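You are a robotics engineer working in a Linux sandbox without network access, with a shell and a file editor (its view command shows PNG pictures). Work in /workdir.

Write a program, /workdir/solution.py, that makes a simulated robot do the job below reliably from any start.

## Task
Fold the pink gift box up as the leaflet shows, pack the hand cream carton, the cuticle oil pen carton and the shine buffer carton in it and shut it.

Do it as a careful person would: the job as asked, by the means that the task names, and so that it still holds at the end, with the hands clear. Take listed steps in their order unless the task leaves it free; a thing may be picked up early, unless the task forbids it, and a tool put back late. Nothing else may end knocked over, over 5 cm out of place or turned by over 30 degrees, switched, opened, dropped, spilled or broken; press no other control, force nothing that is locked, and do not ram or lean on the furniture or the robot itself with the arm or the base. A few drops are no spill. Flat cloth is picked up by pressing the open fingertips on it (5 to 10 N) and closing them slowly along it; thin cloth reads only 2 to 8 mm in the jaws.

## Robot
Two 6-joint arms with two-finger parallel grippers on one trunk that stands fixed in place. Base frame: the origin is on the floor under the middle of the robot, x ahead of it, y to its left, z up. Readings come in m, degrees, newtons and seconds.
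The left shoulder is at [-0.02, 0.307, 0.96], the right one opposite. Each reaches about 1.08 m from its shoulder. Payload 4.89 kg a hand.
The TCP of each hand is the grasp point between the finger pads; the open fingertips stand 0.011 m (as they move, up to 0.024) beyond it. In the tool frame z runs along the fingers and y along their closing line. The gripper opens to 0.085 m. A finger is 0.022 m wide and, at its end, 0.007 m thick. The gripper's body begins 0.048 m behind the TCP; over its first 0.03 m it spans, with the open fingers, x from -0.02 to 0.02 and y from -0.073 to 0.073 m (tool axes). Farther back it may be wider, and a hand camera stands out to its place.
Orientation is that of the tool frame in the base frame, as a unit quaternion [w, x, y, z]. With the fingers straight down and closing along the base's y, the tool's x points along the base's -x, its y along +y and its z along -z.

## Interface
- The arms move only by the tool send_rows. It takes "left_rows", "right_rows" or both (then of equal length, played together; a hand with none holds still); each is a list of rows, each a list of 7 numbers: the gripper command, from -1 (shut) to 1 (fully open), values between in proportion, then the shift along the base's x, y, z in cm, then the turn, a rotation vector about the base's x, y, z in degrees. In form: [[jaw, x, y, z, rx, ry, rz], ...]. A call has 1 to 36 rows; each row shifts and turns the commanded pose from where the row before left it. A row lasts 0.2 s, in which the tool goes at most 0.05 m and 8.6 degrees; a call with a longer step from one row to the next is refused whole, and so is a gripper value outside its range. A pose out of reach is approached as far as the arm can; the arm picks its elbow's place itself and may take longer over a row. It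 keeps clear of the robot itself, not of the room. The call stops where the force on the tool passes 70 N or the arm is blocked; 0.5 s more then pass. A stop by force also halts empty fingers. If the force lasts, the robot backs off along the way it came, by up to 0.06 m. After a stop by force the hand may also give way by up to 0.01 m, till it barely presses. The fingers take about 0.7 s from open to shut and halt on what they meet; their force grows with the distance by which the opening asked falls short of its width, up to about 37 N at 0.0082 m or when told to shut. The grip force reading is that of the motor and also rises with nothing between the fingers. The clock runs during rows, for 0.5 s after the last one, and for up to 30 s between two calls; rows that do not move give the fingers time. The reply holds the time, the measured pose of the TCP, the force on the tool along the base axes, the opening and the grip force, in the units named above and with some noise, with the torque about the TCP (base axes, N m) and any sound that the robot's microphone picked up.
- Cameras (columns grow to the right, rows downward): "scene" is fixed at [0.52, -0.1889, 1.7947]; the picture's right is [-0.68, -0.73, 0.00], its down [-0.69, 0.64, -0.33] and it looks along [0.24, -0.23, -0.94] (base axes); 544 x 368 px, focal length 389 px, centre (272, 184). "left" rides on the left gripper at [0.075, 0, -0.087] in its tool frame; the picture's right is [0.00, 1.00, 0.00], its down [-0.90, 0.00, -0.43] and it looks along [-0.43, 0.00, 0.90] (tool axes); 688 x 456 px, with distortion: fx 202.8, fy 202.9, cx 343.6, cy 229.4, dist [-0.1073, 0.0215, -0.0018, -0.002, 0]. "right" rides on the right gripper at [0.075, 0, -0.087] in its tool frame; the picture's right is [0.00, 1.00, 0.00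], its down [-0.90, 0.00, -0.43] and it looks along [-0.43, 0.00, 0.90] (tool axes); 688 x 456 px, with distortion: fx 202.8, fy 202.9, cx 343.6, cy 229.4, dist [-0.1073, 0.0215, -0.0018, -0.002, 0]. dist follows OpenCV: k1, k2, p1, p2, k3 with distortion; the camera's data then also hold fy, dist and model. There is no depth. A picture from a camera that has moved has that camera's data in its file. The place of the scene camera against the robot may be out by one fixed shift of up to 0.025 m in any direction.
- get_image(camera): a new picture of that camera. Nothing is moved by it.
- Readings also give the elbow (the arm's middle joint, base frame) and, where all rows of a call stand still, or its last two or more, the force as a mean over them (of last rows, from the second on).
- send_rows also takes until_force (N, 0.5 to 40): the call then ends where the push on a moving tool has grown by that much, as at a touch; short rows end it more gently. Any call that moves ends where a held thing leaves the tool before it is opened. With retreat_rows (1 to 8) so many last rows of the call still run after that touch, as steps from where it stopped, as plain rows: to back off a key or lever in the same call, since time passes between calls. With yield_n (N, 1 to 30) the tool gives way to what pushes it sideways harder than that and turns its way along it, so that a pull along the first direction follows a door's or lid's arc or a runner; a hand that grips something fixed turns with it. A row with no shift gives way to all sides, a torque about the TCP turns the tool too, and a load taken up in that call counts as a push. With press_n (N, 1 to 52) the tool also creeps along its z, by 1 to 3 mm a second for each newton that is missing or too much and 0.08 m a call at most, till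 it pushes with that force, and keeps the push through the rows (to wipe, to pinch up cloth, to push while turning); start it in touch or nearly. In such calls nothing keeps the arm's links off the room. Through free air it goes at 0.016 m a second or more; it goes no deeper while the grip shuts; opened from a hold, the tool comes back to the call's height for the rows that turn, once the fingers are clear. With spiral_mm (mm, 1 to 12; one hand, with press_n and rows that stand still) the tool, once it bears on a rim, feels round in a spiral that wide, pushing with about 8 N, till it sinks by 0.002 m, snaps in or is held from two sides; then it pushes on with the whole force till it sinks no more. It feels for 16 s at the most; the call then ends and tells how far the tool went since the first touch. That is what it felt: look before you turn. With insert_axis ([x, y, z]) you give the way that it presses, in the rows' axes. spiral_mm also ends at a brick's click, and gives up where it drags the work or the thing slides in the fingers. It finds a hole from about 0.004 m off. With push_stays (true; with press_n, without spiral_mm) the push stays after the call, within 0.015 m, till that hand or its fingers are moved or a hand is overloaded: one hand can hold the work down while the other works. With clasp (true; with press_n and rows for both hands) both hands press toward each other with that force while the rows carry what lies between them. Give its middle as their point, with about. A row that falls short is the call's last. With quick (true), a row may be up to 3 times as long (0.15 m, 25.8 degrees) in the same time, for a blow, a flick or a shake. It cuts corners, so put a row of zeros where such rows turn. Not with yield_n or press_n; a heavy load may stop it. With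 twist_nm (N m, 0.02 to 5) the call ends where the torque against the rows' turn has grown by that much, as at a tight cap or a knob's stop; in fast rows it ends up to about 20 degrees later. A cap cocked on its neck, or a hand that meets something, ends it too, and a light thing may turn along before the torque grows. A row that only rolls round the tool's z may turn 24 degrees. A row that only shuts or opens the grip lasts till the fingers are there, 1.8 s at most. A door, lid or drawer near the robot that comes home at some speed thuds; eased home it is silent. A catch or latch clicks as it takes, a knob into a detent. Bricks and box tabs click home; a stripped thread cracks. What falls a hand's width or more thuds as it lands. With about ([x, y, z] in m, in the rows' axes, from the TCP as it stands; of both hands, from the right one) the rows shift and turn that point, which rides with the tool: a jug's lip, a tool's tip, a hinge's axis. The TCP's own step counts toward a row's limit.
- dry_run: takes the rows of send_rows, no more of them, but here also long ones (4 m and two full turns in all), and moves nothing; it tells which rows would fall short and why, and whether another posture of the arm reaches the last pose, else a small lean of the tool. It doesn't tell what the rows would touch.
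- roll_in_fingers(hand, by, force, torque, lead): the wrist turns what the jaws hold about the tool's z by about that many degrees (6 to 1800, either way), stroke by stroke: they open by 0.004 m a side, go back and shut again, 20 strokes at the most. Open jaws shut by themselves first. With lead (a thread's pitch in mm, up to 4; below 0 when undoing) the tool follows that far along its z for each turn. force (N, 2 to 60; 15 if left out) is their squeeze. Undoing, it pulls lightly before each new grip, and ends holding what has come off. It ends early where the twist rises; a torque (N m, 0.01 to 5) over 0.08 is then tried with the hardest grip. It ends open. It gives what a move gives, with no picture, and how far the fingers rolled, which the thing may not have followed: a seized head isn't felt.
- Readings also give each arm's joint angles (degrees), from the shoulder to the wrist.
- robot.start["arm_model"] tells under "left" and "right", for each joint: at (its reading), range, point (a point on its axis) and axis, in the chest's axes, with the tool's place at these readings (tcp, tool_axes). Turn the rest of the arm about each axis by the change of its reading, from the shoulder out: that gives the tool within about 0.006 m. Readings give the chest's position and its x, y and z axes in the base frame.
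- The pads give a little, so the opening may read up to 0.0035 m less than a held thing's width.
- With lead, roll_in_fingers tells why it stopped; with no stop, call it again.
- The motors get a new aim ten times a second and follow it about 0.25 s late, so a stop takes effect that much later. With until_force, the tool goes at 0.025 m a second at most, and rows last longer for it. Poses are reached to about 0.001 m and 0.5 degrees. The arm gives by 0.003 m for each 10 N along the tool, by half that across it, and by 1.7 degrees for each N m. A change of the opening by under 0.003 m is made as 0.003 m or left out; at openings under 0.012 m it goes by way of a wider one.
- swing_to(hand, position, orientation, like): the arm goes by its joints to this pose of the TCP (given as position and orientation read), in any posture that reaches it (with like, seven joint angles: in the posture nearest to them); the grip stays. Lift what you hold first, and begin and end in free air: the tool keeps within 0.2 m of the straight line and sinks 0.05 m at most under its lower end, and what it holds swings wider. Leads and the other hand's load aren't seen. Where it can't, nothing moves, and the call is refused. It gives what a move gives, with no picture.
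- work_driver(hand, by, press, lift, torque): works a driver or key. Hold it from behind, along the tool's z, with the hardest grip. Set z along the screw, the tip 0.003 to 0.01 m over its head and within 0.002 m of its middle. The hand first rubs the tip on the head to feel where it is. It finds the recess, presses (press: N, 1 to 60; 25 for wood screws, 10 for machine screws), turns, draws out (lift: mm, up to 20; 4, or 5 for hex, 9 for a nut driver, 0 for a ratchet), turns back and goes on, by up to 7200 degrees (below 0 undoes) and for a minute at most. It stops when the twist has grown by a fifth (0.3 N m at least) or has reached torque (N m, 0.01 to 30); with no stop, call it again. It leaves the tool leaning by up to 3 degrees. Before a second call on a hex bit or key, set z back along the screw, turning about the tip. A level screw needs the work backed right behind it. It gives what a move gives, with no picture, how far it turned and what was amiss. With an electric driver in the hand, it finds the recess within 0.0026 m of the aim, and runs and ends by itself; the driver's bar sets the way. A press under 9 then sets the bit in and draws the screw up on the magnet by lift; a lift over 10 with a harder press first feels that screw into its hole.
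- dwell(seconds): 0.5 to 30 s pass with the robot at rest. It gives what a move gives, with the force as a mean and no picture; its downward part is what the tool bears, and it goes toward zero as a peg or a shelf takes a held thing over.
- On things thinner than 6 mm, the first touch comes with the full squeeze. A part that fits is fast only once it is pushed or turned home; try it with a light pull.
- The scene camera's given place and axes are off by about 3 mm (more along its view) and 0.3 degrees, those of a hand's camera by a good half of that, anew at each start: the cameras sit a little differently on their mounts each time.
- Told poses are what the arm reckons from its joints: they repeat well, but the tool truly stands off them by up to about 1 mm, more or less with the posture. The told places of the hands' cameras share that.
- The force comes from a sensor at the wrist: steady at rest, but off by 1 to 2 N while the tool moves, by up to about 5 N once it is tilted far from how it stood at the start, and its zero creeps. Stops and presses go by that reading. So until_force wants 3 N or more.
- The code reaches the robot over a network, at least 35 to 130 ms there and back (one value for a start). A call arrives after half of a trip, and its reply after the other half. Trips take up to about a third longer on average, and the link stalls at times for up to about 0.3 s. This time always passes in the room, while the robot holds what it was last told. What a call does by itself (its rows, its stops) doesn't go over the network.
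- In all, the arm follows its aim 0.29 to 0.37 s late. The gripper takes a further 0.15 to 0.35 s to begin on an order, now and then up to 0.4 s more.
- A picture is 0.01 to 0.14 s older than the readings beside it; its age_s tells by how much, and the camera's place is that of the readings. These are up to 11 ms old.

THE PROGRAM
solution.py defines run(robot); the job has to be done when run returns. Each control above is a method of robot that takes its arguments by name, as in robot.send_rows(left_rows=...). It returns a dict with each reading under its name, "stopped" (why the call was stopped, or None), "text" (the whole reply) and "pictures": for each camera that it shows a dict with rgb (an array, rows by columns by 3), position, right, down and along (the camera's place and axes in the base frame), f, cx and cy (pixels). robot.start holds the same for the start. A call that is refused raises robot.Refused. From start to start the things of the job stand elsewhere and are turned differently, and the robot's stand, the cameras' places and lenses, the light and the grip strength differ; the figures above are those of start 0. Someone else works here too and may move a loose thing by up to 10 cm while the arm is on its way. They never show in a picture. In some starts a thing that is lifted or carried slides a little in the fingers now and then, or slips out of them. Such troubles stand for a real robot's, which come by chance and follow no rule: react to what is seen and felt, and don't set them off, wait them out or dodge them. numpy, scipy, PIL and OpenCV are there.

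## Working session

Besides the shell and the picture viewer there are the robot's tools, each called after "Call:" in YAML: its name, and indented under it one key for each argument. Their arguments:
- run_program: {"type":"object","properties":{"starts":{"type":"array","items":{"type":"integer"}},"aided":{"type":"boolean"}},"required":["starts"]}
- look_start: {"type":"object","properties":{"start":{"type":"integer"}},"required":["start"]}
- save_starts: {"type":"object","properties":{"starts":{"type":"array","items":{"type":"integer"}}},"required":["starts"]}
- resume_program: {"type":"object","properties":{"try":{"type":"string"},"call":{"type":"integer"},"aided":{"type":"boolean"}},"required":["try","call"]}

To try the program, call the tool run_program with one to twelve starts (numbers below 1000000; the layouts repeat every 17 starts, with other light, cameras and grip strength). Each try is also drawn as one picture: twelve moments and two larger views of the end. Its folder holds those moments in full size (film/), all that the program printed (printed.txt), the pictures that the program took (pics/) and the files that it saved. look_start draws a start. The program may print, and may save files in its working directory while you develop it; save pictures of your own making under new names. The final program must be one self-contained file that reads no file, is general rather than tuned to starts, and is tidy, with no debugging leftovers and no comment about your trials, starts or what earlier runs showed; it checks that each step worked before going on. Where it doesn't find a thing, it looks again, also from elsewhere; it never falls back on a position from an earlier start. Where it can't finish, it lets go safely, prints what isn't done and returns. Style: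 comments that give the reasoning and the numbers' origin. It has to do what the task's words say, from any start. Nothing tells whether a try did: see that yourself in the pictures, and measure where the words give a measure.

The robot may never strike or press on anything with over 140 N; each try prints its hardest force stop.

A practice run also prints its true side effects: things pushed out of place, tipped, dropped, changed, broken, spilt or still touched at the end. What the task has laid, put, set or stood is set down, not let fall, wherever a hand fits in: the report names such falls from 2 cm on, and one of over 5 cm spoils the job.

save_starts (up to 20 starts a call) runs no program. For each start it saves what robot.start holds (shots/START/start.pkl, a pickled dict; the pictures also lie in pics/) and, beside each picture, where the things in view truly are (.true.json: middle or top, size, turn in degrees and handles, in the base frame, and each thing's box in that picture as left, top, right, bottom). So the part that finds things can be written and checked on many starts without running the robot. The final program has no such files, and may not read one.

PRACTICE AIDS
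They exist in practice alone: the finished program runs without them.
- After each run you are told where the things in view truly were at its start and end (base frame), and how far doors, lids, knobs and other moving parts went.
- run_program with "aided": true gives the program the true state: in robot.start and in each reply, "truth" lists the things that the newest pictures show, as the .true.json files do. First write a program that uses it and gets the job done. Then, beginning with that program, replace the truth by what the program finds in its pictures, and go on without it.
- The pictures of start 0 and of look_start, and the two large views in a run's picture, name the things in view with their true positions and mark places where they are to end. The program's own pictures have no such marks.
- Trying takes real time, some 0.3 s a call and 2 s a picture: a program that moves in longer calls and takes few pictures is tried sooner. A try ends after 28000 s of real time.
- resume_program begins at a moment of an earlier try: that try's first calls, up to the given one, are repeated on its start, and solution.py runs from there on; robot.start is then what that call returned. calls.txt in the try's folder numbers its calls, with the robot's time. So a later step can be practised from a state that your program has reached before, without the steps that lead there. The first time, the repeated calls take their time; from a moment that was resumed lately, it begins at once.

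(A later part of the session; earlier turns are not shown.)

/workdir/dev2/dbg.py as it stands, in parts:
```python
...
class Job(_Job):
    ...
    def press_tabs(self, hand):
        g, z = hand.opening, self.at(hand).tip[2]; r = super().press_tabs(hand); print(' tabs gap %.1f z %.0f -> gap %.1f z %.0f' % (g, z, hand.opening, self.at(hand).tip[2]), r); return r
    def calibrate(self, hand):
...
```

Call:
run_program:
  starts: [1,3,6,7,9,11,12,14,15]
  aided: true

```text
start 1: the program ran to its end; ended at 890 s after 392 calls; force stops 0; side effects: none; picture: runs/048_start1/film.png
truly, at the start (base frame, m): pink gift box middle [0.765, -0.328, 0.759], turned -106.0 degrees; hand cream carton middle [0.758, 0.014, 0.767], turned -135.0 degrees; pink gift box inside top [0.769, -0.329, 0.761], turned -106.0 degrees; cuticle oil pen carton middle [0.694, -0.696, 0.766], turned 177.0 degrees; shine buffer carton middle [0.894, -0.61, 0.766], turned 106.0 degrees; pink gift box right front ear middle [0.658, -0.41, 0.759], turned to -0.0 degrees (shut 90.0, open 0.0)
truly, at the end (base frame, m): pink gift box left wall top middle [0.716, -0.072, 0.821], turned to 89.2 degrees (shut 90.0, open 0.0); pink gift box right wall top middle [0.72, -0.242, 0.821], turned to 86.6 degrees (shut 90.0, open 0.0); gift board middle [0.842, -0.35, 0.754], turned -91.0 degrees; pink gift box left outer wall middle [0.716, -0.068, 0.79], turned to 89.5 degrees (shut 90.0, open 0.0); pink gift box right outer wall middle [0.72, -0.245, 0.79], turned to 89.6 degrees (shut 90.0, open 0.0); pink gift box left inner wall middle [0.716, -0.075, 0.791], turned to 90.1 degrees (shut 90.0, open 0.0); pink gift box left lid wing middle [0.718, -0.083, 0.796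], turned to 97.7 degrees (shut 90.0, open 0.0); pink gift box right lid wing middle [0.721, -0.231, 0.796], turned to 96.5 degrees (shut 90.0, open 0.0); pink gift box right inner wall middle [0.719, -0.238, 0.791], turned to 92.7 degrees (shut 90.0, open 0.0); pink gift box lid middle [0.718, -0.157, 0.818], turned to 91.5 degrees (shut 90.0, open 0.0); pink gift box front wall middle [0.666, -0.158, 0.79], turned to 89.3 degrees (shut 90.0, open 0.0); pink gift box back wall middle [0.769, -0.156, 0.79], turned to 91.1 degrees (shut 90.0, open 0.0)
truly, parts that move: pink gift box right front ear turns from 90 (shut) to 0 (open) degrees: -0 at the start, -12.6 to 90 on the way, 89.4 at the end; pink gift box right outer wall turns from 90 (shut) to 0 (open) degrees: 0 at the start, 0 to 90.4 on the way, 89.6 at the end; pink gift box right back ear turns from 90 (shut) to 0 (open) degrees: 0 at the start, -27.7 to 90 on the way, 89.5 at the end; pink gift box right wall top turns from 90 (shut) to 0 (open) degrees: -0 at the start, -0 to 87.7 on the way, 86.6 at the end; pink gift box back wall turns from 90 (shut) to 0 (open) degrees: -0 at the start, -0.3 to 147.7 on the way, 91.1 at the end; pink gift box right inner wall turns from 90 (shut) to 0 (open) degrees: -0 at the start, -0 to 109.2 on the way, 92.7 at the end; pink gift box right lid wing turns from 90 (shut) to 0 (open) degrees: 0 at the start, 0 to 172 on the way, 96.5 at the end; pink gift box front wall turns from 90 (shut) to 0 (open) degrees: 0 at the start, -2.9 to 142.5 on the way, 89.3 at the end
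    hand  filled 19 [-0.4 34.  10.5] yaw 179 tilt 0
    cutic filled -2 [1.2 9.  9.5] yaw -1 tilt 0
    shine filled -35 [  0.7 -19.    9.5] yaw 0 tilt 0
lid 89.6 F 89 B 91 LID 92 T 88 lfe 90 rfe 89 lbe 90 rbe 90 lo 90 lt 89 li 90 ro 90 rt 87 ri 93 lw 98 rw 96
The box is folded, packed and shut.

start 3: the program ran to its end; ended at 875 s after 378 calls; force stops 0; side effects: none; picture: runs/048_start3/film.png
truly, at the start (base frame, m): pink gift box middle [0.762, -0.229, 0.759], turned -106.0 degrees; hand cream carton middle [0.828, 0.108, 0.767], turned 171.0 degrees; pink gift box inside top [0.766, -0.23, 0.761], turned -106.0 degrees; cuticle oil pen carton middle [0.751, -0.678, 0.765], turned -97.0 degrees; shine buffer carton middle [0.69, -0.533, 0.766], turned 168.0 degrees; pink gift box right inner wall middle [0.71, -0.407, 0.759], turned to -0.0 degrees (shut 90.0, open 0.0); pink gift box right front ear middle [0.654, -0.31, 0.759], turned to -0.0 degrees (shut 90.0, open 0.0); pink gift box right wall top middle [0.719, -0.376, 0.759], turned to -0.0 degrees (shut 90.0, open 0.0); pink gift box right outer wall middle [0.728, -0.343, 0.759], turned to 0.0 degrees (shut 90.0, open 0.0); pink gift box right back ear middle [0.809, -0.355, 0.759], turned to 0.0 degrees (shut 90.0, open 0.0); pink gift box front wall middle [0.684, -0.206, 0.759], turned to 0.0 degrees (shut 90.0, open 0.0); pink gift box left front ear middle [0.715, -0.103, 0.759], turned to -0.0 degrees (shut 90.0, open 0.0); pink gift box right lid wing middle [0.89, -0.37, 0.759], turned to 0.0 degrees (shut 90.0, open 0.0); gift board middle [0.85, -0.274, 0.754], turned -92.0 degrees; pink gift box back wall middle [0.841, -0.252, 0.759], turned to -0.0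 degrees (shut 90.0, open 0.0)
truly, at the end (base frame, m): pink gift box right wall top middle [0.73, -0.234, 0.821], turned to 88.9 degrees (shut 90.0, open 0.0); pink gift box left wall top middle [0.735, -0.063, 0.821], turned to 87.5 degrees (shut 90.0, open 0.0); pink gift box right outer wall middle [0.729, -0.237, 0.79], turned to 89.5 degrees (shut 90.0, open 0.0); pink gift box right lid wing middle [0.731, -0.222, 0.796], turned to 97.9 degrees (shut 90.0, open 0.0); pink gift box right inner wall middle [0.73, -0.23, 0.791], turned to 90.5 degrees (shut 90.0, open 0.0); pink gift box left outer wall middle [0.735, -0.06, 0.79], turned to 89.5 degrees (shut 90.0, open 0.0); pink gift box left inner wall middle [0.735, -0.067, 0.791], turned to 91.9 degrees (shut 90.0, open 0.0); pink gift box left lid wing middle [0.736, -0.074, 0.796], turned to 97.4 degrees (shut 90.0, open 0.0); gift board middle [0.851, -0.274, 0.754], turned -92.0 degrees; pink gift box lid middle [0.733, -0.148, 0.818], turned to 91.5 degrees (shut 90.0, open 0.0); pink gift box front wall middle [0.681, -0.147, 0.79], turned to 89.3 degrees (shut 90.0, open 0.0); pink gift box tuck flap middle [0.684, -0.147, 0.789], turned to 88.1 degrees (shut 90.0, open 0.0); pink gift box back wall middle [0.783, -0.15, 0.79], turned to 91.1 degrees (shut 90.0, open 0.0)
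truly, parts that move: pink gift box right inner wall turns from 90 (shut) to 0 (open) degrees: -0 at the start, -0 to 108.9 on the way, 90.5 at the end; pink gift box right front ear turns from 90 (shut) to 0 (open) degrees: -0 at the start, -19.3 to 90 on the way, 89.4 at the end; pink gift box right wall top turns from 90 (shut) to 0 (open) degrees: -0 at the start, -0 to 89.8 on the way, 88.9 at the end; pink gift box right outer wall turns from 90 (shut) to 0 (open) degrees: 0 at the start, 0 to 90.4 on the way, 89.5 at the end; pink gift box right back ear turns from 90 (shut) to 0 (open) degrees: 0 at the start, -27.8 to 89.8 on the way, 89.4 at the end; pink gift box front wall turns from 90 (shut) to 0 (open) degrees: 0 at the start, -3 to 145 on the way, 89.3 at the end; pink gift box left front ear turns from 90 (shut) to 0 (open) degrees: -0 at the start, -19.3 to 90 on the way, 89.5 at the end; pink gift box right lid wing turns from 90 (shut) to 0 (open) degrees: 0 at the start, 0 to 172 on the way, 97.9 at the end
    hand  filled 20 [-0.2 34.  10.5] yaw -180 tilt 0
    cutic filled -1 [5.7 8.2 9.5] yaw -180 tilt 0
    shine filled -35 [  1.7 -20.    9.5] yaw 0 tilt 0
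lid 91.5 F 89 B 91 LID 92 T 88 lfe 90 rfe 89 lbe 90 rbe 89 lo 90 lt 88 li 92 ro 90 rt 89 ri 90 lw 97 rw 98
The box is folded, packed and shut.

start 6: the program ran to its end; ended at 913 s after 412 calls; force stops 0; side effects: none; picture: runs/048_start6/film.png
truly, at the start (base frame, m): pink gift box middle [0.819, -0.269, 0.759], turned -49.0 degrees; hand cream carton middle [0.68, 0.028, 0.767], turned -126.0 degrees; pink gift box inside top [0.822, -0.267, 0.761], turned -49.0 degrees; cuticle oil pen carton middle [0.803, -0.618, 0.766], turned 71.0 degrees; shine buffer carton middle [0.68, -0.686, 0.766], turned -43.0 degrees; pink gift box left inner wall middle [0.697, -0.129, 0.759], turned to -0.0 degrees (shut 90.0, open 0.0); pink gift box left wall top middle [0.718, -0.154, 0.759], turned to -0.0 degrees (shut 90.0, open 0.0); pink gift box left outer wall middle [0.74, -0.179, 0.759], turned to 0.0 degrees (shut 90.0, open 0.0); pink gift box left front ear middle [0.687, -0.241, 0.759], turned to -0.0 degrees (shut 90.0, open 0.0); pink gift box left back ear middle [0.809, -0.135, 0.759], turned to 0.0 degrees (shut 90.0, open 0.0)
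truly, at the end (base frame, m): pink gift box left wall top middle [0.721, -0.057, 0.821], turned to 83.8 degrees (shut 90.0, open 0.0); pink gift box right wall top middle [0.729, -0.227, 0.821], turned to 89.4 degrees (shut 90.0, open 0.0); pink gift box left outer wall middle [0.721, -0.054, 0.79], turned to 89.6 degrees (shut 90.0, open 0.0); pink gift box left inner wall middle [0.721, -0.061, 0.792], turned to 95.5 degrees (shut 90.0, open 0.0); pink gift box left lid wing middle [0.723, -0.069, 0.796], turned to 99.0 degrees (shut 90.0, open 0.0); gift board middle [0.85, -0.326, 0.754], turned -89.0 degrees; pink gift box right outer wall middle [0.73, -0.231, 0.79], turned to 89.5 degrees (shut 90.0, open 0.0); pink gift box right lid wing middle [0.73, -0.217, 0.796], turned to 95.8 degrees (shut 90.0, open 0.0); pink gift box right inner wall middle [0.729, -0.224, 0.791], turned to 90.0 degrees (shut 90.0, open 0.0); pink gift box lid middle [0.726, -0.142, 0.818], turned to 91.5 degrees (shut 90.0, open 0.0); pink gift box front wall middle [0.673, -0.145, 0.79], turned to 89.3 degrees (shut 90.0, open 0.0); pink gift box tuck flap middle [0.676, -0.145, 0.789], turned to 88.1 degrees (shut 90.0, open 0.0); pink gift box back wall middle [0.776, -0.14, 0.79], turned to 91.1 degrees (shut 90.0, open 0.0)
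truly, parts that move: pink gift box left inner wall turns from 90 (shut) to 0 (open) degrees: -0 at the start, -0 to 110 on the way, 95.5 at the end; pink gift box left wall top turns from 90 (shut) to 0 (open) degrees: -0 at the start, -0.3 to 84.9 on the way, 83.8 at the end; pink gift box left outer wall turns from 90 (shut) to 0 (open) degrees: 0 at the start, -0.1 to 90.4 on the way, 89.6 at the end; pink gift box left front ear turns from 90 (shut) to 0 (open) degrees: -0 at the start, -16.9 to 90 on the way, 89.4 at the end; pink gift box left back ear turns from 90 (shut) to 0 (open) degrees: 0 at the start, -25.7 to 90 on the way, 89.5 at the end; pink gift box right front ear turns from 90 (shut) to 0 (open) degrees: -0 at the start, -16.9 to 90 on the way, 89.4 at the end; pink gift box front wall turns from 90 (shut) to 0 (open) degrees: 0 at the start, -3.1 to 144.1 on the way, 89.3 at the end; pink gift box right outer wall turns from 90 (shut) to 0 (open) degrees: 0 at the start, 0 to 90.4 on the way, 89.5 at the end
Trying to pack the hand cream carton: the hand cream carton did not come up.
    hand  filled 52 [-422.1   28.1   -0.5] yaw -94 tilt 0
    hand  filled 20 [ 2.8 33.9 10.5] yaw -180 tilt 0
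    cutic filled -0 [0.5 9.  9.5] yaw -180 tilt 0
    shine filled -35 [  2.1 -18.1   9.5] yaw 179 tilt 0
lid 88.8 F 89 B 91 LID 92 T 88 lfe 89 rfe 89 lbe 90 rbe 89 lo 90 lt 84 li 96 ro 90 rt 89 ri 90 lw 99 rw 96
The box is folded, packed and shut.

start 7: the program ran to its end; ended at 1038 s after 459 calls; force stops 0; side effects: none; picture: runs/048_start7/film.png
truly, at the start (base frame, m): pink gift box middle [0.794, -0.209, 0.759], turned -133.0 degrees; hand cream carton middle [0.684, 0.059, 0.767], turned 123.0 degrees; pink gift box inside top [0.797, -0.212, 0.761], turned -133.0 degrees; cuticle oil pen carton middle [0.71, -0.63, 0.766], turned 178.0 degrees; shine buffer carton middle [0.853, -0.659, 0.766], turned 98.0 degrees; pink gift box right inner wall middle [0.666, -0.344, 0.759], turned to -0.0 degrees (shut 90.0, open 0.0); pink gift box front wall middle [0.734, -0.153, 0.759], turned to 0.0 degrees (shut 90.0, open 0.0); pink gift box right wall top middle [0.689, -0.32, 0.759], turned to -0.0 degrees (shut 90.0, open 0.0); pink gift box left front ear middle [0.809, -0.076, 0.759], turned to -0.0 degrees (shut 90.0, open 0.0); pink gift box right front ear middle [0.661, -0.232, 0.759], turned to -0.0 degrees (shut 90.0, open 0.0); pink gift box right outer wall middle [0.712, -0.296, 0.759], turned to 0.0 degrees (shut 90.0, open 0.0); pink gift box right back ear middle [0.779, -0.343, 0.759], turned to 0.0 degrees (shut 90.0, open 0.0)
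truly, at the end (base frame, m): hand cream carton middle [0.863, -0.138, 0.77], turned 94.0 degrees; pink gift box inside top [0.843, -0.143, 0.761], turned -87.0 degrees; cuticle oil pen carton middle [0.834, -0.143, 0.769], turned -86.0 degrees; shine buffer carton middle [0.807, -0.144, 0.769], turned -88.0 degrees; pink gift box right lid wing middle [0.841, -0.218, 0.833], turned to 96.1 degrees (shut 90.0, open 0.0); pink gift box right wall top middle [0.844, -0.229, 0.821], turned to 83.1 degrees (shut 90.0, open 0.0); pink gift box tuck flap middle [0.785, -0.146, 0.873], turned to 54.9 degrees (shut 90.0, open 0.0); pink gift box right outer wall middle [0.844, -0.232, 0.79], turned to 89.6 degrees (shut 90.0, open 0.0); pink gift box right inner wall middle [0.844, -0.225, 0.792], turned to 96.2 degrees (shut 90.0, open 0.0); gift board middle [0.844, -0.294, 0.754], turned -91.0 degrees; pink gift box lid middle [0.85, -0.143, 0.851], turned to 51.7 degrees (shut 90.0, open 0.0); pink gift box left lid wing middle [0.833, -0.069, 0.833], turned to 95.3 degrees (shut 90.0, open 0.0); pink gift box left wall top middle [0.835, -0.058, 0.821], turned to 85.1 degrees (shut 90.0, open 0.0); pink gift box left outer wall middle [0.835, -0.055, 0.79], turned to 89.6 degrees (shut 90.0, open 0.0); pink gift box front wall middle [0.789, -0.146, 0.79], turned to 90.9 degrees (shut 90.0, open 0.0); pink gift box back wall middle [0.89, -0.141, 0.79], turned to 91.0 degrees (shut 90.0, open 0.0)
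truly, parts that move: pink gift box right inner wall turns from 90 (shut) to 0 (open) degrees: -0 at the start, -0 to 109.9 on the way, 96.2 at the end; pink gift box front wall turns from 90 (shut) to 0 (open) degrees: 0 at the start, -2.9 to 143.6 on the way, 90.9 at the end; pink gift box right wall top turns from 90 (shut) to 0 (open) degrees: -0 at the start, -0 to 83.1 on the way, 83.1 at the end; pink gift box left front ear turns from 90 (shut) to 0 (open) degrees: -0 at the start, -14.9 to 90 on the way, 89.4 at the end; pink gift box right front ear turns from 90 (shut) to 0 (open) degrees: -0 at the start, -14.9 to 90 on the way, 89.4 at the end; pink gift box right outer wall turns from 90 (shut) to 0 (open) degrees: 0 at the start, 0 to 90.4 on the way, 89.6 at the end; pink gift box right back ear turns from 90 (shut) to 0 (open) degrees: 0 at the start, -23.7 to 90 on the way, 89.4 at the end; pink gift box right lid wing turns from 90 (shut) to 0 (open) degrees: 0 at the start, 0 to 170 on the way, 96.1 at the end
    hand  filled 22 [-3.8 35.2 10.5] yaw -180 tilt 0
    cutic filled -0 [-0.7  9.   9.5] yaw 0 tilt 0
    shine filled -33 [ -0.6 -18.    9.5] yaw -1 tilt 0
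lid 50.1 F 90 B 91 LID 51 T 43 lfe 89 rfe 89 lbe 90 rbe 89 lo 90 lt 86 li 93 ro 90 rt 83 ri 96 lw 96 rw 96
lid 50.1 F 91 B 91 LID 52 T 55 lfe 89 rfe 89 lbe 90 rbe 89 lo 90 lt 86 li 93 ro 90 rt 83 ri 96 lw 95 rw 96
lid 50.5 F 91 B 91 LID 52 T 55 lfe 89 rfe 89 lbe 90 rbe 89 lo 90 lt 85 li 93 ro 90 rt 83 ri 96 lw 95 rw 96
Stopped: could not shut the lid. Not done: shut the lid.

start 9: the program ran to its end; ended at 947 s after 431 calls; force stops 0; side effects: none; picture: runs/048_start9/film.png
truly, at the start (base frame, m): pink gift box middle [0.766, -0.31, 0.759], turned -91.0 degrees; hand cream carton middle [0.727, -0.04, 0.767], turned -146.0 degrees; pink gift box inside top [0.77, -0.31, 0.761], turned -91.0 degrees; cuticle oil pen carton middle [0.75, -0.577, 0.766], turned -26.0 degrees; shine buffer carton middle [0.866, -0.678, 0.766], turned 147.0 degrees; pink gift box left front ear middle [0.687, -0.201, 0.759], turned to -0.0 degrees (shut 90.0, open 0.0); pink gift box left inner wall middle [0.769, -0.125, 0.759], turned to -0.0 degrees (shut 90.0, open 0.0); pink gift box right front ear middle [0.683, -0.416, 0.759], turned to -0.0 degrees (shut 90.0, open 0.0); pink gift box left wall top middle [0.768, -0.157, 0.759], turned to -0.0 degrees (shut 90.0, open 0.0); pink gift box left outer wall middle [0.768, -0.191, 0.759], turned to 0.0 degrees (shut 90.0, open 0.0); pink gift box right inner wall middle [0.762, -0.496, 0.759], turned to -0.0 degrees (shut 90.0, open 0.0)
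truly, at the end (base frame, m): pink gift box left wall top middle [0.733, -0.053, 0.821], turned to 90.0 degrees (shut 90.0, open 0.0); pink gift box right wall top middle [0.741, -0.223, 0.821], turned to 88.3 degrees (shut 90.0, open 0.0); pink gift box left outer wall middle [0.733, -0.05, 0.79], turned to 89.5 degrees (shut 90.0, open 0.0); pink gift box left inner wall middle [0.733, -0.057, 0.791], turned to 89.4 degrees (shut 90.0, open 0.0); pink gift box left lid wing middle [0.735, -0.064, 0.796], turned to 98.1 degrees (shut 90.0, open 0.0); gift board middle [0.846, -0.312, 0.754], turned -91.0 degrees; pink gift box right outer wall middle [0.741, -0.226, 0.79], turned to 89.5 degrees (shut 90.0, open 0.0); pink gift box right lid wing middle [0.742, -0.213, 0.796], turned to 94.0 degrees (shut 90.0, open 0.0); pink gift box right inner wall middle [0.741, -0.219, 0.791], turned to 91.0 degrees (shut 90.0, open 0.0); pink gift box lid middle [0.737, -0.138, 0.818], turned to 91.5 degrees (shut 90.0, open 0.0); pink gift box front wall middle [0.685, -0.14, 0.79], turned to 89.3 degrees (shut 90.0, open 0.0); pink gift box tuck flap middle [0.688, -0.14, 0.789], turned to 88.1 degrees (shut 90.0, open 0.0); pink gift box back wall middle [0.788, -0.136, 0.79], turned to 91.1 degrees (shut 90.0, open 0.0)
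truly, parts that move: pink gift box left front ear turns from 90 (shut) to 0 (open) degrees: -0 at the start, -7.1 to 90 on the way, 89.5 at the end; pink gift box left inner wall turns from 90 (shut) to 0 (open) degrees: -0 at the start, -0 to 110.5 on the way, 89.4 at the end; pink gift box right front ear turns from 90 (shut) to 0 (open) degrees: -0 at the start, -7.1 to 90 on the way, 89.4 at the end; pink gift box left wall top turns from 90 (shut) to 0 (open) degrees: -0 at the start, -0.3 to 90 on the way, 90 at the end; pink gift box left outer wall turns from 90 (shut) to 0 (open) degrees: 0 at the start, 0 to 90.4 on the way, 89.5 at the end; pink gift box right inner wall turns from 90 (shut) to 0 (open) degrees: -0 at the start, -0 to 108.6 on the way, 91 at the end; pink gift box right wall top turns from 90 (shut) to 0 (open) degrees: -0 at the start, -0 to 96 on the way, 88.3 at the end; pink gift box right outer wall turns from 90 (shut) to 0 (open) degrees: 0 at the start, 0 to 90.4 on the way, 89.5 at the end
    hand  filled 20 [-1.2 35.1 10.5] yaw -180 tilt 0
Trying to pack the cuticle oil pen carton: a finger met something on its way down to the cuticle oil pen carton.
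    cutic filled 20 [442.9  42.9   6.5] yaw 61 tilt 0
    cutic filled -2 [-0.5  9.   9.5] yaw -180 tilt 0
    shine filled -36 [ -0.  -20.    9.5] yaw -1 tilt 0
lid 89.5 F 89 B 91 LID 92 T 88 lfe 90 rfe 89 lbe 90 rbe 89 lo 90 lt 90 li 89 ro 90 rt 88 ri 91 lw 98 rw 94
The box is folded, packed and shut.

start 11: the program ran to its end; ended at 897 s after 403 calls; force stops 0; side effects: none; picture: runs/048_start11/film.png
truly, at the start (base frame, m): pink gift box middle [0.815, -0.225, 0.759], turned -91.0 degrees; hand cream carton middle [0.754, 0.127, 0.767], turned -80.0 degrees; pink gift box inside top [0.819, -0.225, 0.761], turned -91.0 degrees; cuticle oil pen carton middle [0.717, -0.549, 0.766], turned -33.0 degrees; shine buffer carton middle [0.924, -0.575, 0.766], turned 6.0 degrees; pink gift box right front ear middle [0.733, -0.331, 0.759], turned to -0.0 degrees (shut 90.0, open 0.0); pink gift box right inner wall middle [0.812, -0.411, 0.759], turned to -0.0 degrees (shut 90.0, open 0.0); pink gift box right wall top middle [0.812, -0.378, 0.759], turned to -0.0 degrees (shut 90.0, open 0.0); pink gift box left front ear middle [0.736, -0.116, 0.759], turned to -0.0 degrees (shut 90.0, open 0.0); pink gift box right outer wall middle [0.813, -0.344, 0.759], turned to 0.0 degrees (shut 90.0, open 0.0); pink gift box left inner wall middle [0.818, -0.039, 0.759], turned to -0.0 degrees (shut 90.0, open 0.0); pink gift box left wall top middle [0.818, -0.072, 0.759], turned to -0.0 degrees (shut 90.0, open 0.0); pink gift box front wall middle [0.733, -0.224, 0.759], turned to 0.0 degrees (shut 90.0, open 0.0); pink gift box left outer wall middle [0.817, -0.106, 0.759], turned to 0.0 degrees (shut 90.0, open 0.0)
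truly, at the end (base frame, m): pink gift box left wall top middle [0.769, -0.058, 0.821], turned to 88.6 degrees (shut 90.0, open 0.0); pink gift box right wall top middle [0.775, -0.228, 0.821], turned to 82.6 degrees (shut 90.0, open 0.0); pink gift box left outer wall middle [0.768, -0.055, 0.79], turned to 89.5 degrees (shut 90.0, open 0.0); pink gift box left inner wall middle [0.769, -0.062, 0.791], turned to 90.7 degrees (shut 90.0, open 0.0); pink gift box left lid wing middle [0.77, -0.069, 0.796], turned to 96.8 degrees (shut 90.0, open 0.0); pink gift box right outer wall middle [0.775, -0.232, 0.79], turned to 89.6 degrees (shut 90.0, open 0.0); pink gift box right inner wall middle [0.775, -0.225, 0.792], turned to 96.7 degrees (shut 90.0, open 0.0); pink gift box right lid wing middle [0.776, -0.217, 0.796], turned to 97.4 degrees (shut 90.0, open 0.0); pink gift box lid middle [0.772, -0.143, 0.818], turned to 91.5 degrees (shut 90.0, open 0.0); gift board middle [0.896, -0.227, 0.754], turned -91.0 degrees; pink gift box front wall middle [0.72, -0.145, 0.79], turned to 89.3 degrees (shut 90.0, open 0.0); pink gift box tuck flap middle [0.723, -0.145, 0.789], turned to 88.1 degrees (shut 90.0, open 0.0); pink gift box back wall middle [0.823, -0.141, 0.79], turned to 91.1 degrees (shut 90.0, open 0.0)
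truly, parts that move: pink gift box right front ear turns from 90 (shut) to 0 (open) degrees: -0 at the start, -16.3 to 90 on the way, 89.4 at the end; pink gift box right inner wall turns from 90 (shut) to 0 (open) degrees: -0 at the start, -0 to 108.1 on the way, 96.7 at the end; pink gift box right wall top turns from 90 (shut) to 0 (open) degrees: -0 at the start, -0 to 82.6 on the way, 82.6 at the end; pink gift box left front ear turns from 90 (shut) to 0 (open) degrees: -0 at the start, -16.3 to 90 on the way, 89.4 at the end; pink gift box right outer wall turns from 90 (shut) to 0 (open) degrees: 0 at the start, 0 to 90.4 on the way, 89.6 at the end; pink gift box left inner wall turns from 90 (shut) to 0 (open) degrees: -0 at the start, -0 to 109.2 on the way, 90.7 at the end; pink gift box left wall top turns from 90 (shut) to 0 (open) degrees: -0 at the start, -0.3 to 89.6 on the way, 88.6 at the end; pink gift box front wall turns from 90 (shut) to 0 (open) degrees: 0 at the start, -2.9 to 143.8 on the way, 89.3 at the end
    hand  filled 21 [-1.8 34.1 10.5] yaw 0 tilt 0
    cutic filled -1 [1.3 8.  9.5] yaw -179 tilt 0
    shine filled -34 [  1.3 -19.1   9.5] yaw -180 tilt 0
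lid 90.2 F 89 B 91 LID 92 T 88 lfe 89 rfe 89 lbe 90 rbe 90 lo 90 lt 89 li 91 ro 90 rt 83 ri 97 lw 97 rw 97
The box is folded, packed and shut.

start 12: the program ran to its end; ended at 884 s after 404 calls; force stops 0; side effects: none; picture: runs/048_start12/film.png
truly, at the start (base frame, m): pink gift box middle [0.759, -0.323, 0.759], turned -112.0 degrees; hand cream carton middle [0.74, 0.034, 0.767], turned 150.0 degrees; pink gift box inside top [0.762, -0.325, 0.761], turned -112.0 degrees; cuticle oil pen carton middle [0.806, -0.596, 0.766], turned -176.0 degrees; shine buffer carton middle [0.898, -0.682, 0.766], turned -49.0 degrees; pink gift box right inner wall middle [0.69, -0.496, 0.759], turned to -0.0 degrees (shut 90.0, open 0.0); pink gift box right front ear middle [0.644, -0.393, 0.759], turned to -0.0 degrees (shut 90.0, open 0.0); pink gift box right wall top middle [0.702, -0.465, 0.759], turned to -0.0 degrees (shut 90.0, open 0.0); pink gift box right outer wall middle [0.715, -0.434, 0.759], turned to 0.0 degrees (shut 90.0, open 0.0); pink gift box right back ear middle [0.794, -0.453, 0.759], turned to 0.0 degrees (shut 90.0, open 0.0); pink gift box front wall middle [0.683, -0.293, 0.759], turned to 0.0 degrees (shut 90.0, open 0.0); pink gift box left front ear middle [0.724, -0.194, 0.759], turned to -0.0 degrees (shut 90.0, open 0.0); pink gift box right lid wing middle [0.873, -0.476, 0.759], turned to 0.0 degrees (shut 90.0, open 0.0)
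truly, at the end (base frame, m): pink gift box right wall top middle [0.73, -0.238, 0.821], turned to 81.0 degrees (shut 90.0, open 0.0); pink gift box left wall top middle [0.721, -0.068, 0.82], turned to 91.9 degrees (shut 90.0, open 0.0); pink gift box right outer wall middle [0.73, -0.241, 0.79], turned to 89.6 degrees (shut 90.0, open 0.0); pink gift box right inner wall middle [0.73, -0.234, 0.792], turned to 98.2 degrees (shut 90.0, open 0.0); pink gift box right lid wing middle [0.731, -0.227, 0.796], turned to 96.3 degrees (shut 90.0, open 0.0); pink gift box left outer wall middle [0.721, -0.064, 0.79], turned to 89.6 degrees (shut 90.0, open 0.0); pink gift box left lid wing middle [0.723, -0.078, 0.796], turned to 96.6 degrees (shut 90.0, open 0.0); pink gift box left inner wall middle [0.721, -0.071, 0.791], turned to 87.5 degrees (shut 90.0, open 0.0); gift board middle [0.838, -0.298, 0.754], turned -89.0 degrees; pink gift box lid middle [0.726, -0.153, 0.818], turned to 91.5 degrees (shut 90.0, open 0.0); pink gift box front wall middle [0.674, -0.155, 0.79], turned to 89.3 degrees (shut 90.0, open 0.0); pink gift box back wall middle [0.776, -0.15, 0.79], turned to 91.1 degrees (shut 90.0, open 0.0)
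truly, parts that move: pink gift box right inner wall turns from 90 (shut) to 0 (open) degrees: -0 at the start, -0 to 109.2 on the way, 98.2 at the end; pink gift box right front ear turns from 90 (shut) to 0 (open) degrees: -0 at the start, -15.9 to 90 on the way, 89.5 at the end; pink gift box right wall top turns from 90 (shut) to 0 (open) degrees: -0 at the start, -0 to 81 on the way, 81 at the end; pink gift box right outer wall turns from 90 (shut) to 0 (open) degrees: 0 at the start, 0 to 90.4 on the way, 89.6 at the end; pink gift box right back ear turns from 90 (shut) to 0 (open) degrees: 0 at the start, -26.2 to 90 on the way, 89.5 at the end; pink gift box front wall turns from 90 (shut) to 0 (open) degrees: 0 at the start, -3.3 to 143.7 on the way, 89.3 at the end; pink gift box left front ear turns from 90 (shut) to 0 (open) degrees: -0 at the start, -15.9 to 90 on the way, 89.4 at the end; pink gift box right lid wing turns from 90 (shut) to 0 (open) degrees: 0 at the start, 0 to 172 on the way, 96.3 at the end
    hand  filled 21 [-0.2 35.1 10.5] yaw -180 tilt 0
    cutic filled -1 [1.5 8.9 9.5] yaw 0 tilt 0
    shine filled -35 [  1.1 -17.1   9.5] yaw 179 tilt 0
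lid 90.4 F 89 B 91 LID 92 T 88 lfe 89 rfe 90 lbe 90 rbe 90 lo 90 lt 92 li 88 ro 90 rt 81 ri 98 lw 97 rw 96
The box is folded, packed and shut.

start 14: the program ran to its end; ended at 877 s after 404 calls; force stops 0; side effects: none; picture: runs/048_start14/film.png
truly, at the start (base frame, m): pink gift box middle [0.824, -0.277, 0.759], turned -75.0 degrees; hand cream carton middle [0.823, 0.087, 0.767], turned 172.0 degrees; pink gift box inside top [0.828, -0.276, 0.761], turned -75.0 degrees; cuticle oil pen carton middle [0.917, -0.594, 0.766], turned 3.0 degrees; shine buffer carton middle [0.769, -0.566, 0.766], turned 156.0 degrees; pink gift box left inner wall middle [0.776, -0.097, 0.759], turned to -0.0 degrees (shut 90.0, open 0.0); pink gift box right front ear middle [0.774, -0.401, 0.759], turned to -0.0 degrees (shut 90.0, open 0.0); pink gift box front wall middle [0.745, -0.298, 0.759], turned to 0.0 degrees (shut 90.0, open 0.0); pink gift box left wall top middle [0.785, -0.129, 0.759], turned to -0.0 degrees (shut 90.0, open 0.0); pink gift box left front ear middle [0.718, -0.194, 0.759], turned to -0.0 degrees (shut 90.0, open 0.0); pink gift box left outer wall middle [0.793, -0.162, 0.759], turned to 0.0 degrees (shut 90.0, open 0.0); pink gift box right outer wall middle [0.854, -0.392, 0.759], turned to 0.0 degrees (shut 90.0, open 0.0); pink gift box right wall top middle [0.863, -0.425, 0.759], turned to -0.0 degrees (shut 90.0, open 0.0); pink gift box right inner wall middle [0.872, -0.456, 0.759], turned to -0.0 degrees (shut 90.0, open 0.0); pink gift box left back ear middle [0.874, -0.152, 0.759], turned to 0.0 degrees (shut 90.0, open 0.0)
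truly, at the end (base frame, m): pink gift box middle [0.789, -0.145, 0.759], turned -85.0 degrees; pink gift box left wall top middle [0.782, -0.06, 0.821], turned to 83.1 degrees (shut 90.0, open 0.0); pink gift box right wall top middle [0.797, -0.23, 0.821], turned to 81.8 degrees (shut 90.0, open 0.0); pink gift box left outer wall middle [0.782, -0.057, 0.79], turned to 89.6 degrees (shut 90.0, open 0.0); pink gift box right outer wall middle [0.797, -0.233, 0.79], turned to 89.6 degrees (shut 90.0, open 0.0); pink gift box left inner wall middle [0.782, -0.064, 0.792], turned to 96.2 degrees (shut 90.0, open 0.0); pink gift box right inner wall middle [0.796, -0.226, 0.792], turned to 97.4 degrees (shut 90.0, open 0.0); pink gift box right lid wing middle [0.797, -0.22, 0.796], turned to 94.9 degrees (shut 90.0, open 0.0); gift board middle [0.897, -0.231, 0.754], turned -89.0 degrees; pink gift box lid middle [0.79, -0.145, 0.818], turned to 91.5 degrees (shut 90.0, open 0.0); pink gift box front wall middle [0.738, -0.149, 0.79], turned to 89.3 degrees (shut 90.0, open 0.0); pink gift box tuck flap middle [0.741, -0.149, 0.789], turned to 88.1 degrees (shut 90.0, open 0.0); pink gift box back wall middle [0.84, -0.14, 0.79], turned to 91.1 degrees (shut 90.0, open 0.0)
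truly, parts that move: pink gift box left inner wall turns from 90 (shut) to 0 (open) degrees: -0 at the start, -0 to 110.5 on the way, 96.2 at the end; pink gift box right front ear turns from 90 (shut) to 0 (open) degrees: -0 at the start, -13 to 90 on the way, 89.5 at the end; pink gift box front wall turns from 90 (shut) to 0 (open) degrees: 0 at the start, -3 to 142.7 on the way, 89.3 at the end; pink gift box left wall top turns from 90 (shut) to 0 (open) degrees: -0 at the start, -0.3 to 84.5 on the way, 83.1 at the end; pink gift box left front ear turns from 90 (shut) to 0 (open) degrees: -0 at the start, -13 to 90 on the way, 89.5 at the end; pink gift box left outer wall turns from 90 (shut) to 0 (open) degrees: 0 at the start, 0 to 90.4 on the way, 89.6 at the end; pink gift box right outer wall turns from 90 (shut) to 0 (open) degrees: 0 at the start, 0 to 90.4 on the way, 89.6 at the end; pink gift box right wall top turns from 90 (shut) to 0 (open) degrees: -0 at the start, -0 to 88 on the way, 81.8 at the end
Trying to move the hand cream carton aside: the hand cream carton did not come up.
    hand  filled 22 [-0.9 35.2 10.5] yaw -180 tilt 0
    cutic filled 0 [1.8 8.9 9.5] yaw -180 tilt 0
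    shine filled -45 [  2.3 -31.3  15.5] yaw -1 tilt 90
lid 88.9 F 89 B 91 LID 92 T 88 lfe 90 rfe 90 lbe 90 rbe 89 lo 90 lt 83 li 96 ro 90 rt 82 ri 97 lw 95 rw 95
The box is folded, packed and shut.

start 15: the program ran to its end; ended at 890 s after 408 calls; force stops 0; side effects: gift oil was dropped, not set down; cuticle oil pen carton was let fall 6 cm into its place; picture: runs/048_start15/film.png
truly, at the start (base frame, m): pink gift box middle [0.763, -0.264, 0.759], turned -91.0 degrees; hand cream carton middle [0.846, 0.059, 0.767], turned 28.0 degrees; pink gift box inside top [0.767, -0.264, 0.761], turned -91.0 degrees; cuticle oil pen carton middle [0.89, -0.652, 0.766], turned -177.0 degrees; shine buffer carton middle [0.912, -0.568, 0.766], turned 97.0 degrees; pink gift box left inner wall middle [0.768, -0.079, 0.759], turned to -0.0 degrees (shut 90.0, open 0.0); pink gift box left wall top middle [0.767, -0.112, 0.759], turned to -0.0 degrees (shut 90.0, open 0.0); pink gift box left front ear middle [0.685, -0.155, 0.759], turned to -0.0 degrees (shut 90.0, open 0.0); pink gift box left outer wall middle [0.766, -0.145, 0.759], turned to 0.0 degrees (shut 90.0, open 0.0); pink gift box right front ear middle [0.68, -0.37, 0.759], turned to -0.0 degrees (shut 90.0, open 0.0); pink gift box right inner wall middle [0.759, -0.45, 0.759], turned to -0.0 degrees (shut 90.0, open 0.0); pink gift box right wall top middle [0.76, -0.417, 0.759], turned to -0.0 degrees (shut 90.0, open 0.0); pink gift box left back ear middle [0.846, -0.159, 0.759], turned to 0.0 degrees (shut 90.0, open 0.0); pink gift box right outer wall middle [0.76, -0.383, 0.759], turned to 0.0 degrees (shut 90.0, open 0.0); pink gift box front wall middle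 [0.682, -0.262, 0.759], turned to 0.0 degrees (shut 90.0, open 0.0); pink gift box left lid wing middle [0.928, -0.169, 0.759], turned to 0.0 degrees (shut 90.0, open 0.0)
truly, at the end (base frame, m): pink gift box middle [0.727, -0.135, 0.759], turned -88.0 degrees; pink gift box left wall top middle [0.723, -0.05, 0.821], turned to 84.3 degrees (shut 90.0, open 0.0); pink gift box right wall top middle [0.73, -0.22, 0.821], turned to 82.8 degrees (shut 90.0, open 0.0); pink gift box left outer wall middle [0.723, -0.047, 0.79], turned to 89.6 degrees (shut 90.0, open 0.0); pink gift box left inner wall middle [0.723, -0.054, 0.792], turned to 95.0 degrees (shut 90.0, open 0.0); pink gift box left lid wing middle [0.725, -0.061, 0.796], turned to 97.4 degrees (shut 90.0, open 0.0); pink gift box right outer wall middle [0.73, -0.224, 0.79], turned to 89.6 degrees (shut 90.0, open 0.0); pink gift box right inner wall middle [0.73, -0.217, 0.792], turned to 96.5 degrees (shut 90.0, open 0.0); pink gift box right lid wing middle [0.731, -0.21, 0.796], turned to 95.3 degrees (shut 90.0, open 0.0); gift board middle [0.844, -0.266, 0.754], turned -91.0 degrees; pink gift box lid middle [0.727, -0.135, 0.818], turned to 91.5 degrees (shut 90.0, open 0.0); pink gift box front wall middle [0.675, -0.137, 0.79], turned to 89.3 degrees (shut 90.0, open 0.0); pink gift box tuck flap middle [0.678, -0.137, 0.789], turned to 88.1 degrees (shut 90.0, open 0.0); pink gift box back wall middle [0.777, -0.133, 0.79], turned to 91.1 degrees (shut 90.0, open 0.0)
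truly, parts that move: pink gift box left inner wall turns from 90 (shut) to 0 (open) degrees: -0 at the start, -0 to 110 on the way, 95 at the end; pink gift box left wall top turns from 90 (shut) to 0 (open) degrees: -0 at the start, -0.3 to 85.3 on the way, 84.3 at the end; pink gift box left front ear turns from 90 (shut) to 0 (open) degrees: -0 at the start, -10.7 to 90 on the way, 89.5 at the end; pink gift box left outer wall turns from 90 (shut) to 0 (open) degrees: 0 at the start, 0 to 90.4 on the way, 89.6 at the end; pink gift box right front ear turns from 90 (shut) to 0 (open) degrees: -0 at the start, -10.7 to 90 on the way, 89.5 at the end; pink gift box right inner wall turns from 90 (shut) to 0 (open) degrees: -0 at the start, -0 to 109.5 on the way, 96.5 at the end; pink gift box right wall top turns from 90 (shut) to 0 (open) degrees: -0 at the start, -0 to 90.3 on the way, 82.8 at the end; pink gift box left back ear turns from 90 (shut) to 0 (open) degrees: 0 at the start, -27.8 to 90 on the way, 89.5 at the end
Trying to pack the hand cream carton: the hand cream carton did not come up.
    hand  filled 52 [-418.2   31.6   -0.5] yaw 87 tilt 0
    hand  filled 19 [ 0.2 34.  10.5] yaw 1 tilt 0
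Trying to pack the cuticle oil pen carton: the cuticle oil pen carton slipped out.
    cutic filled -1 [-1.7  9.1  9.5] yaw 0 tilt 0
    shine filled -35 [  2.3 -19.1   9.5] yaw 0 tilt 0
lid 88.3 F 89 B 91 LID 92 T 88 lfe 90 rfe 90 lbe 90 rbe 89 lo 90 lt 84 li 95 ro 90 rt 83 ri 96 lw 97 rw 95
The box is folded, packed and shut.
```

```bash
cd /workdir; tail -22 runs/048_start7/log.txt | cut -c1-160; echo; grep -h "tabs" runs/048*/log.txt | tr '\n' ';' | sed 's/ tabs gap//g; s/gap //g'; echo; tail -22 runs/048_start15/log.txt | head -17| cut -c1-140; ls runs/048_start7/film
```

```text
fold the right wing #293 t671 (729,-125,-89.0) err(2,1,-0.0) rw 81/96
fold the tuck flap #305 t700 (728,-125,-88.5) err(0,1,0.5) F 96/90 LID -28/-29 T 56/54
found hand  [-421.   16.] 0.92 err [-2. -9.]
put hand  {'hand ': 30.5}
pack the hand cream carton #336 t754 (729,-126,-88.5) err(1,0,-0.5)
    hand  filled 22 [-3.8 35.2 10.5] yaw -180 tilt 0
found cutic [484.   9.] 0.98 err [1. 0.]
put cutic {'hand ': 30.0, 'cutic': 23.1}
pack the cuticle oil pen carton #367 t802 (729,-125,-88.5) err(1,1,-0.5)
    cutic filled -0 [-0.7  9.   9.5] yaw 0 tilt 0
found shine [508. 154.] 0.96 err [-0.  0.]
put shine {'hand ': 30.0, 'cutic': 22.0, 'shine': 28.6}
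pack the shine buffer carton #392 t841 (729,-126,-88.5) err(1,0,-0.5)
    shine filled -33 [ -0.6 -18.    9.5] yaw -1 tilt 0
lower the lid #402 t874 (727,-132,-86.6) err(2,2,-0.6) F 102/90 LID 38/39
shut the lid #416 t907 (754,-132,-86.3) err(1,0,-0.3) LID 51/51 T 46/43
lid 50.1 F 90 B 91 LID 51 T 43 lfe 89 rfe 89 lbe 90 rbe 89 lo 90 lt 86 li 93 ro 90 rt 83 ri 96 lw 96 rw 96
. #436 t965 (796,-138,-87.0) err(1,0,0.0) F 97/91 T 56/55
lid 50.1 F 91 B 91 LID 52 T 55 lfe 89 rfe 89 lbe 90 rbe 89 lo 90 lt 86 li 93 ro 90 rt 83 ri 96 lw 95 rw 96
. #456 t1023 (840,-143,-86.9) err(45,-5,0.1)
lid 50.5 F 91 B 91 LID 52 T 55 lfe 89 rfe 89 lbe 90 rbe 89 lo 90 lt 85 li 93 ro 90 rt 83 ri 96 lw 95 rw 96
Stopped: could not shut the lid. Not done: shut the lid.

 12.3 z 20 -> 9.7 z 19 True; 17.7 z 28 -> 9.7 z 22 True; 15.1 z 24 -> 9.7 z 15 True; 16.8 z 26 -> 9.7 z 24 True; 13.6 z 25 -> 9.6 z 22 True; 10.4 z 26 -> 9.6 z 24 True; 14.8 z 23 -> 9.5 z 22 True; 20.4 z 26 -> 20.4 z 26 False; 22.4 z 23 -> 9.5 z 22 True; 15.6 z 24 -> 9.6 z 21 True; 20.8 z 26 -> 20.8 z 26 False; 22.0 z 24 -> 9.6 z 23 True; 14.0 z 20 -> 9.7 z 18 True; 10.8 z 23 -> 9.7 z 16 True; 15.5 z 24 -> 9.5 z 12 True; 18.5 z 24 -> 9.5 z 11 True; 15.1 z 24 -> 9.6 z 20 True; 16.8 z 23 -> 9.6 z 21 True; 14.8 z 23 -> 9.7 z 11 True; 22.0 z 27 -> 22.0 z 27 False; 23.6 z 23 -> 9.7 z 10 True;
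fold the right wing #261 t620 (726,-136,-87.7) err(-0,-1,0.3) rw 95/95
fold the tuck flap #273 t648 (726,-135,-87.5) err(0,-0,0.5) LID -29/-29 T 55/54
found hand  [-430.   21.] 0.97 err [2. 1.]
Trying to pack the hand cream carton: the hand cream carton did not come up.
pack the hand cream carton #294 t679 (726,-135,-87.5) err(0,-0,0.5)
    hand  filled 52 [-418.2   31.6   -0.5] yaw 87 tilt 0
found hand  [-432.   21.] 0.97 err [ 2. -0.]
put hand  {'hand ': 30.6}
. #327 t731 (726,-136,-87.5) err(-0,-1,0.5) F 95/90
    hand  filled 19 [ 0.2 34.  10.5] yaw 1 tilt 0
found cutic [500. 186.] 0.98 err [1. 1.]
Trying to pack the cuticle oil pen carton: the cuticle oil pen carton slipped out.
pack the cuticle oil pen carton #357 t779 (726,-136,-87.5) err(-0,-1,0.5)
    cutic filled -1 [-1.7  9.1  9.5] yaw 0 tilt 0
found shine [417. 207.] 0.97 err [ 1. -0.]
put shine {'hand ': 30.0, 'cutic': 22.0, 'shine': 29.0}
pack the shine buffer carton #382 t816 (726,-135,-87.5) err(-0,-0,0.5)
00_0s.png
01_38s.png
02_93s.png
03_131s.png
04_176s.png
05_334s.png
06_419s.png
07_584s.png
08_705s.png
09_804s.png
10_1023s.png
11_1038s.png
```

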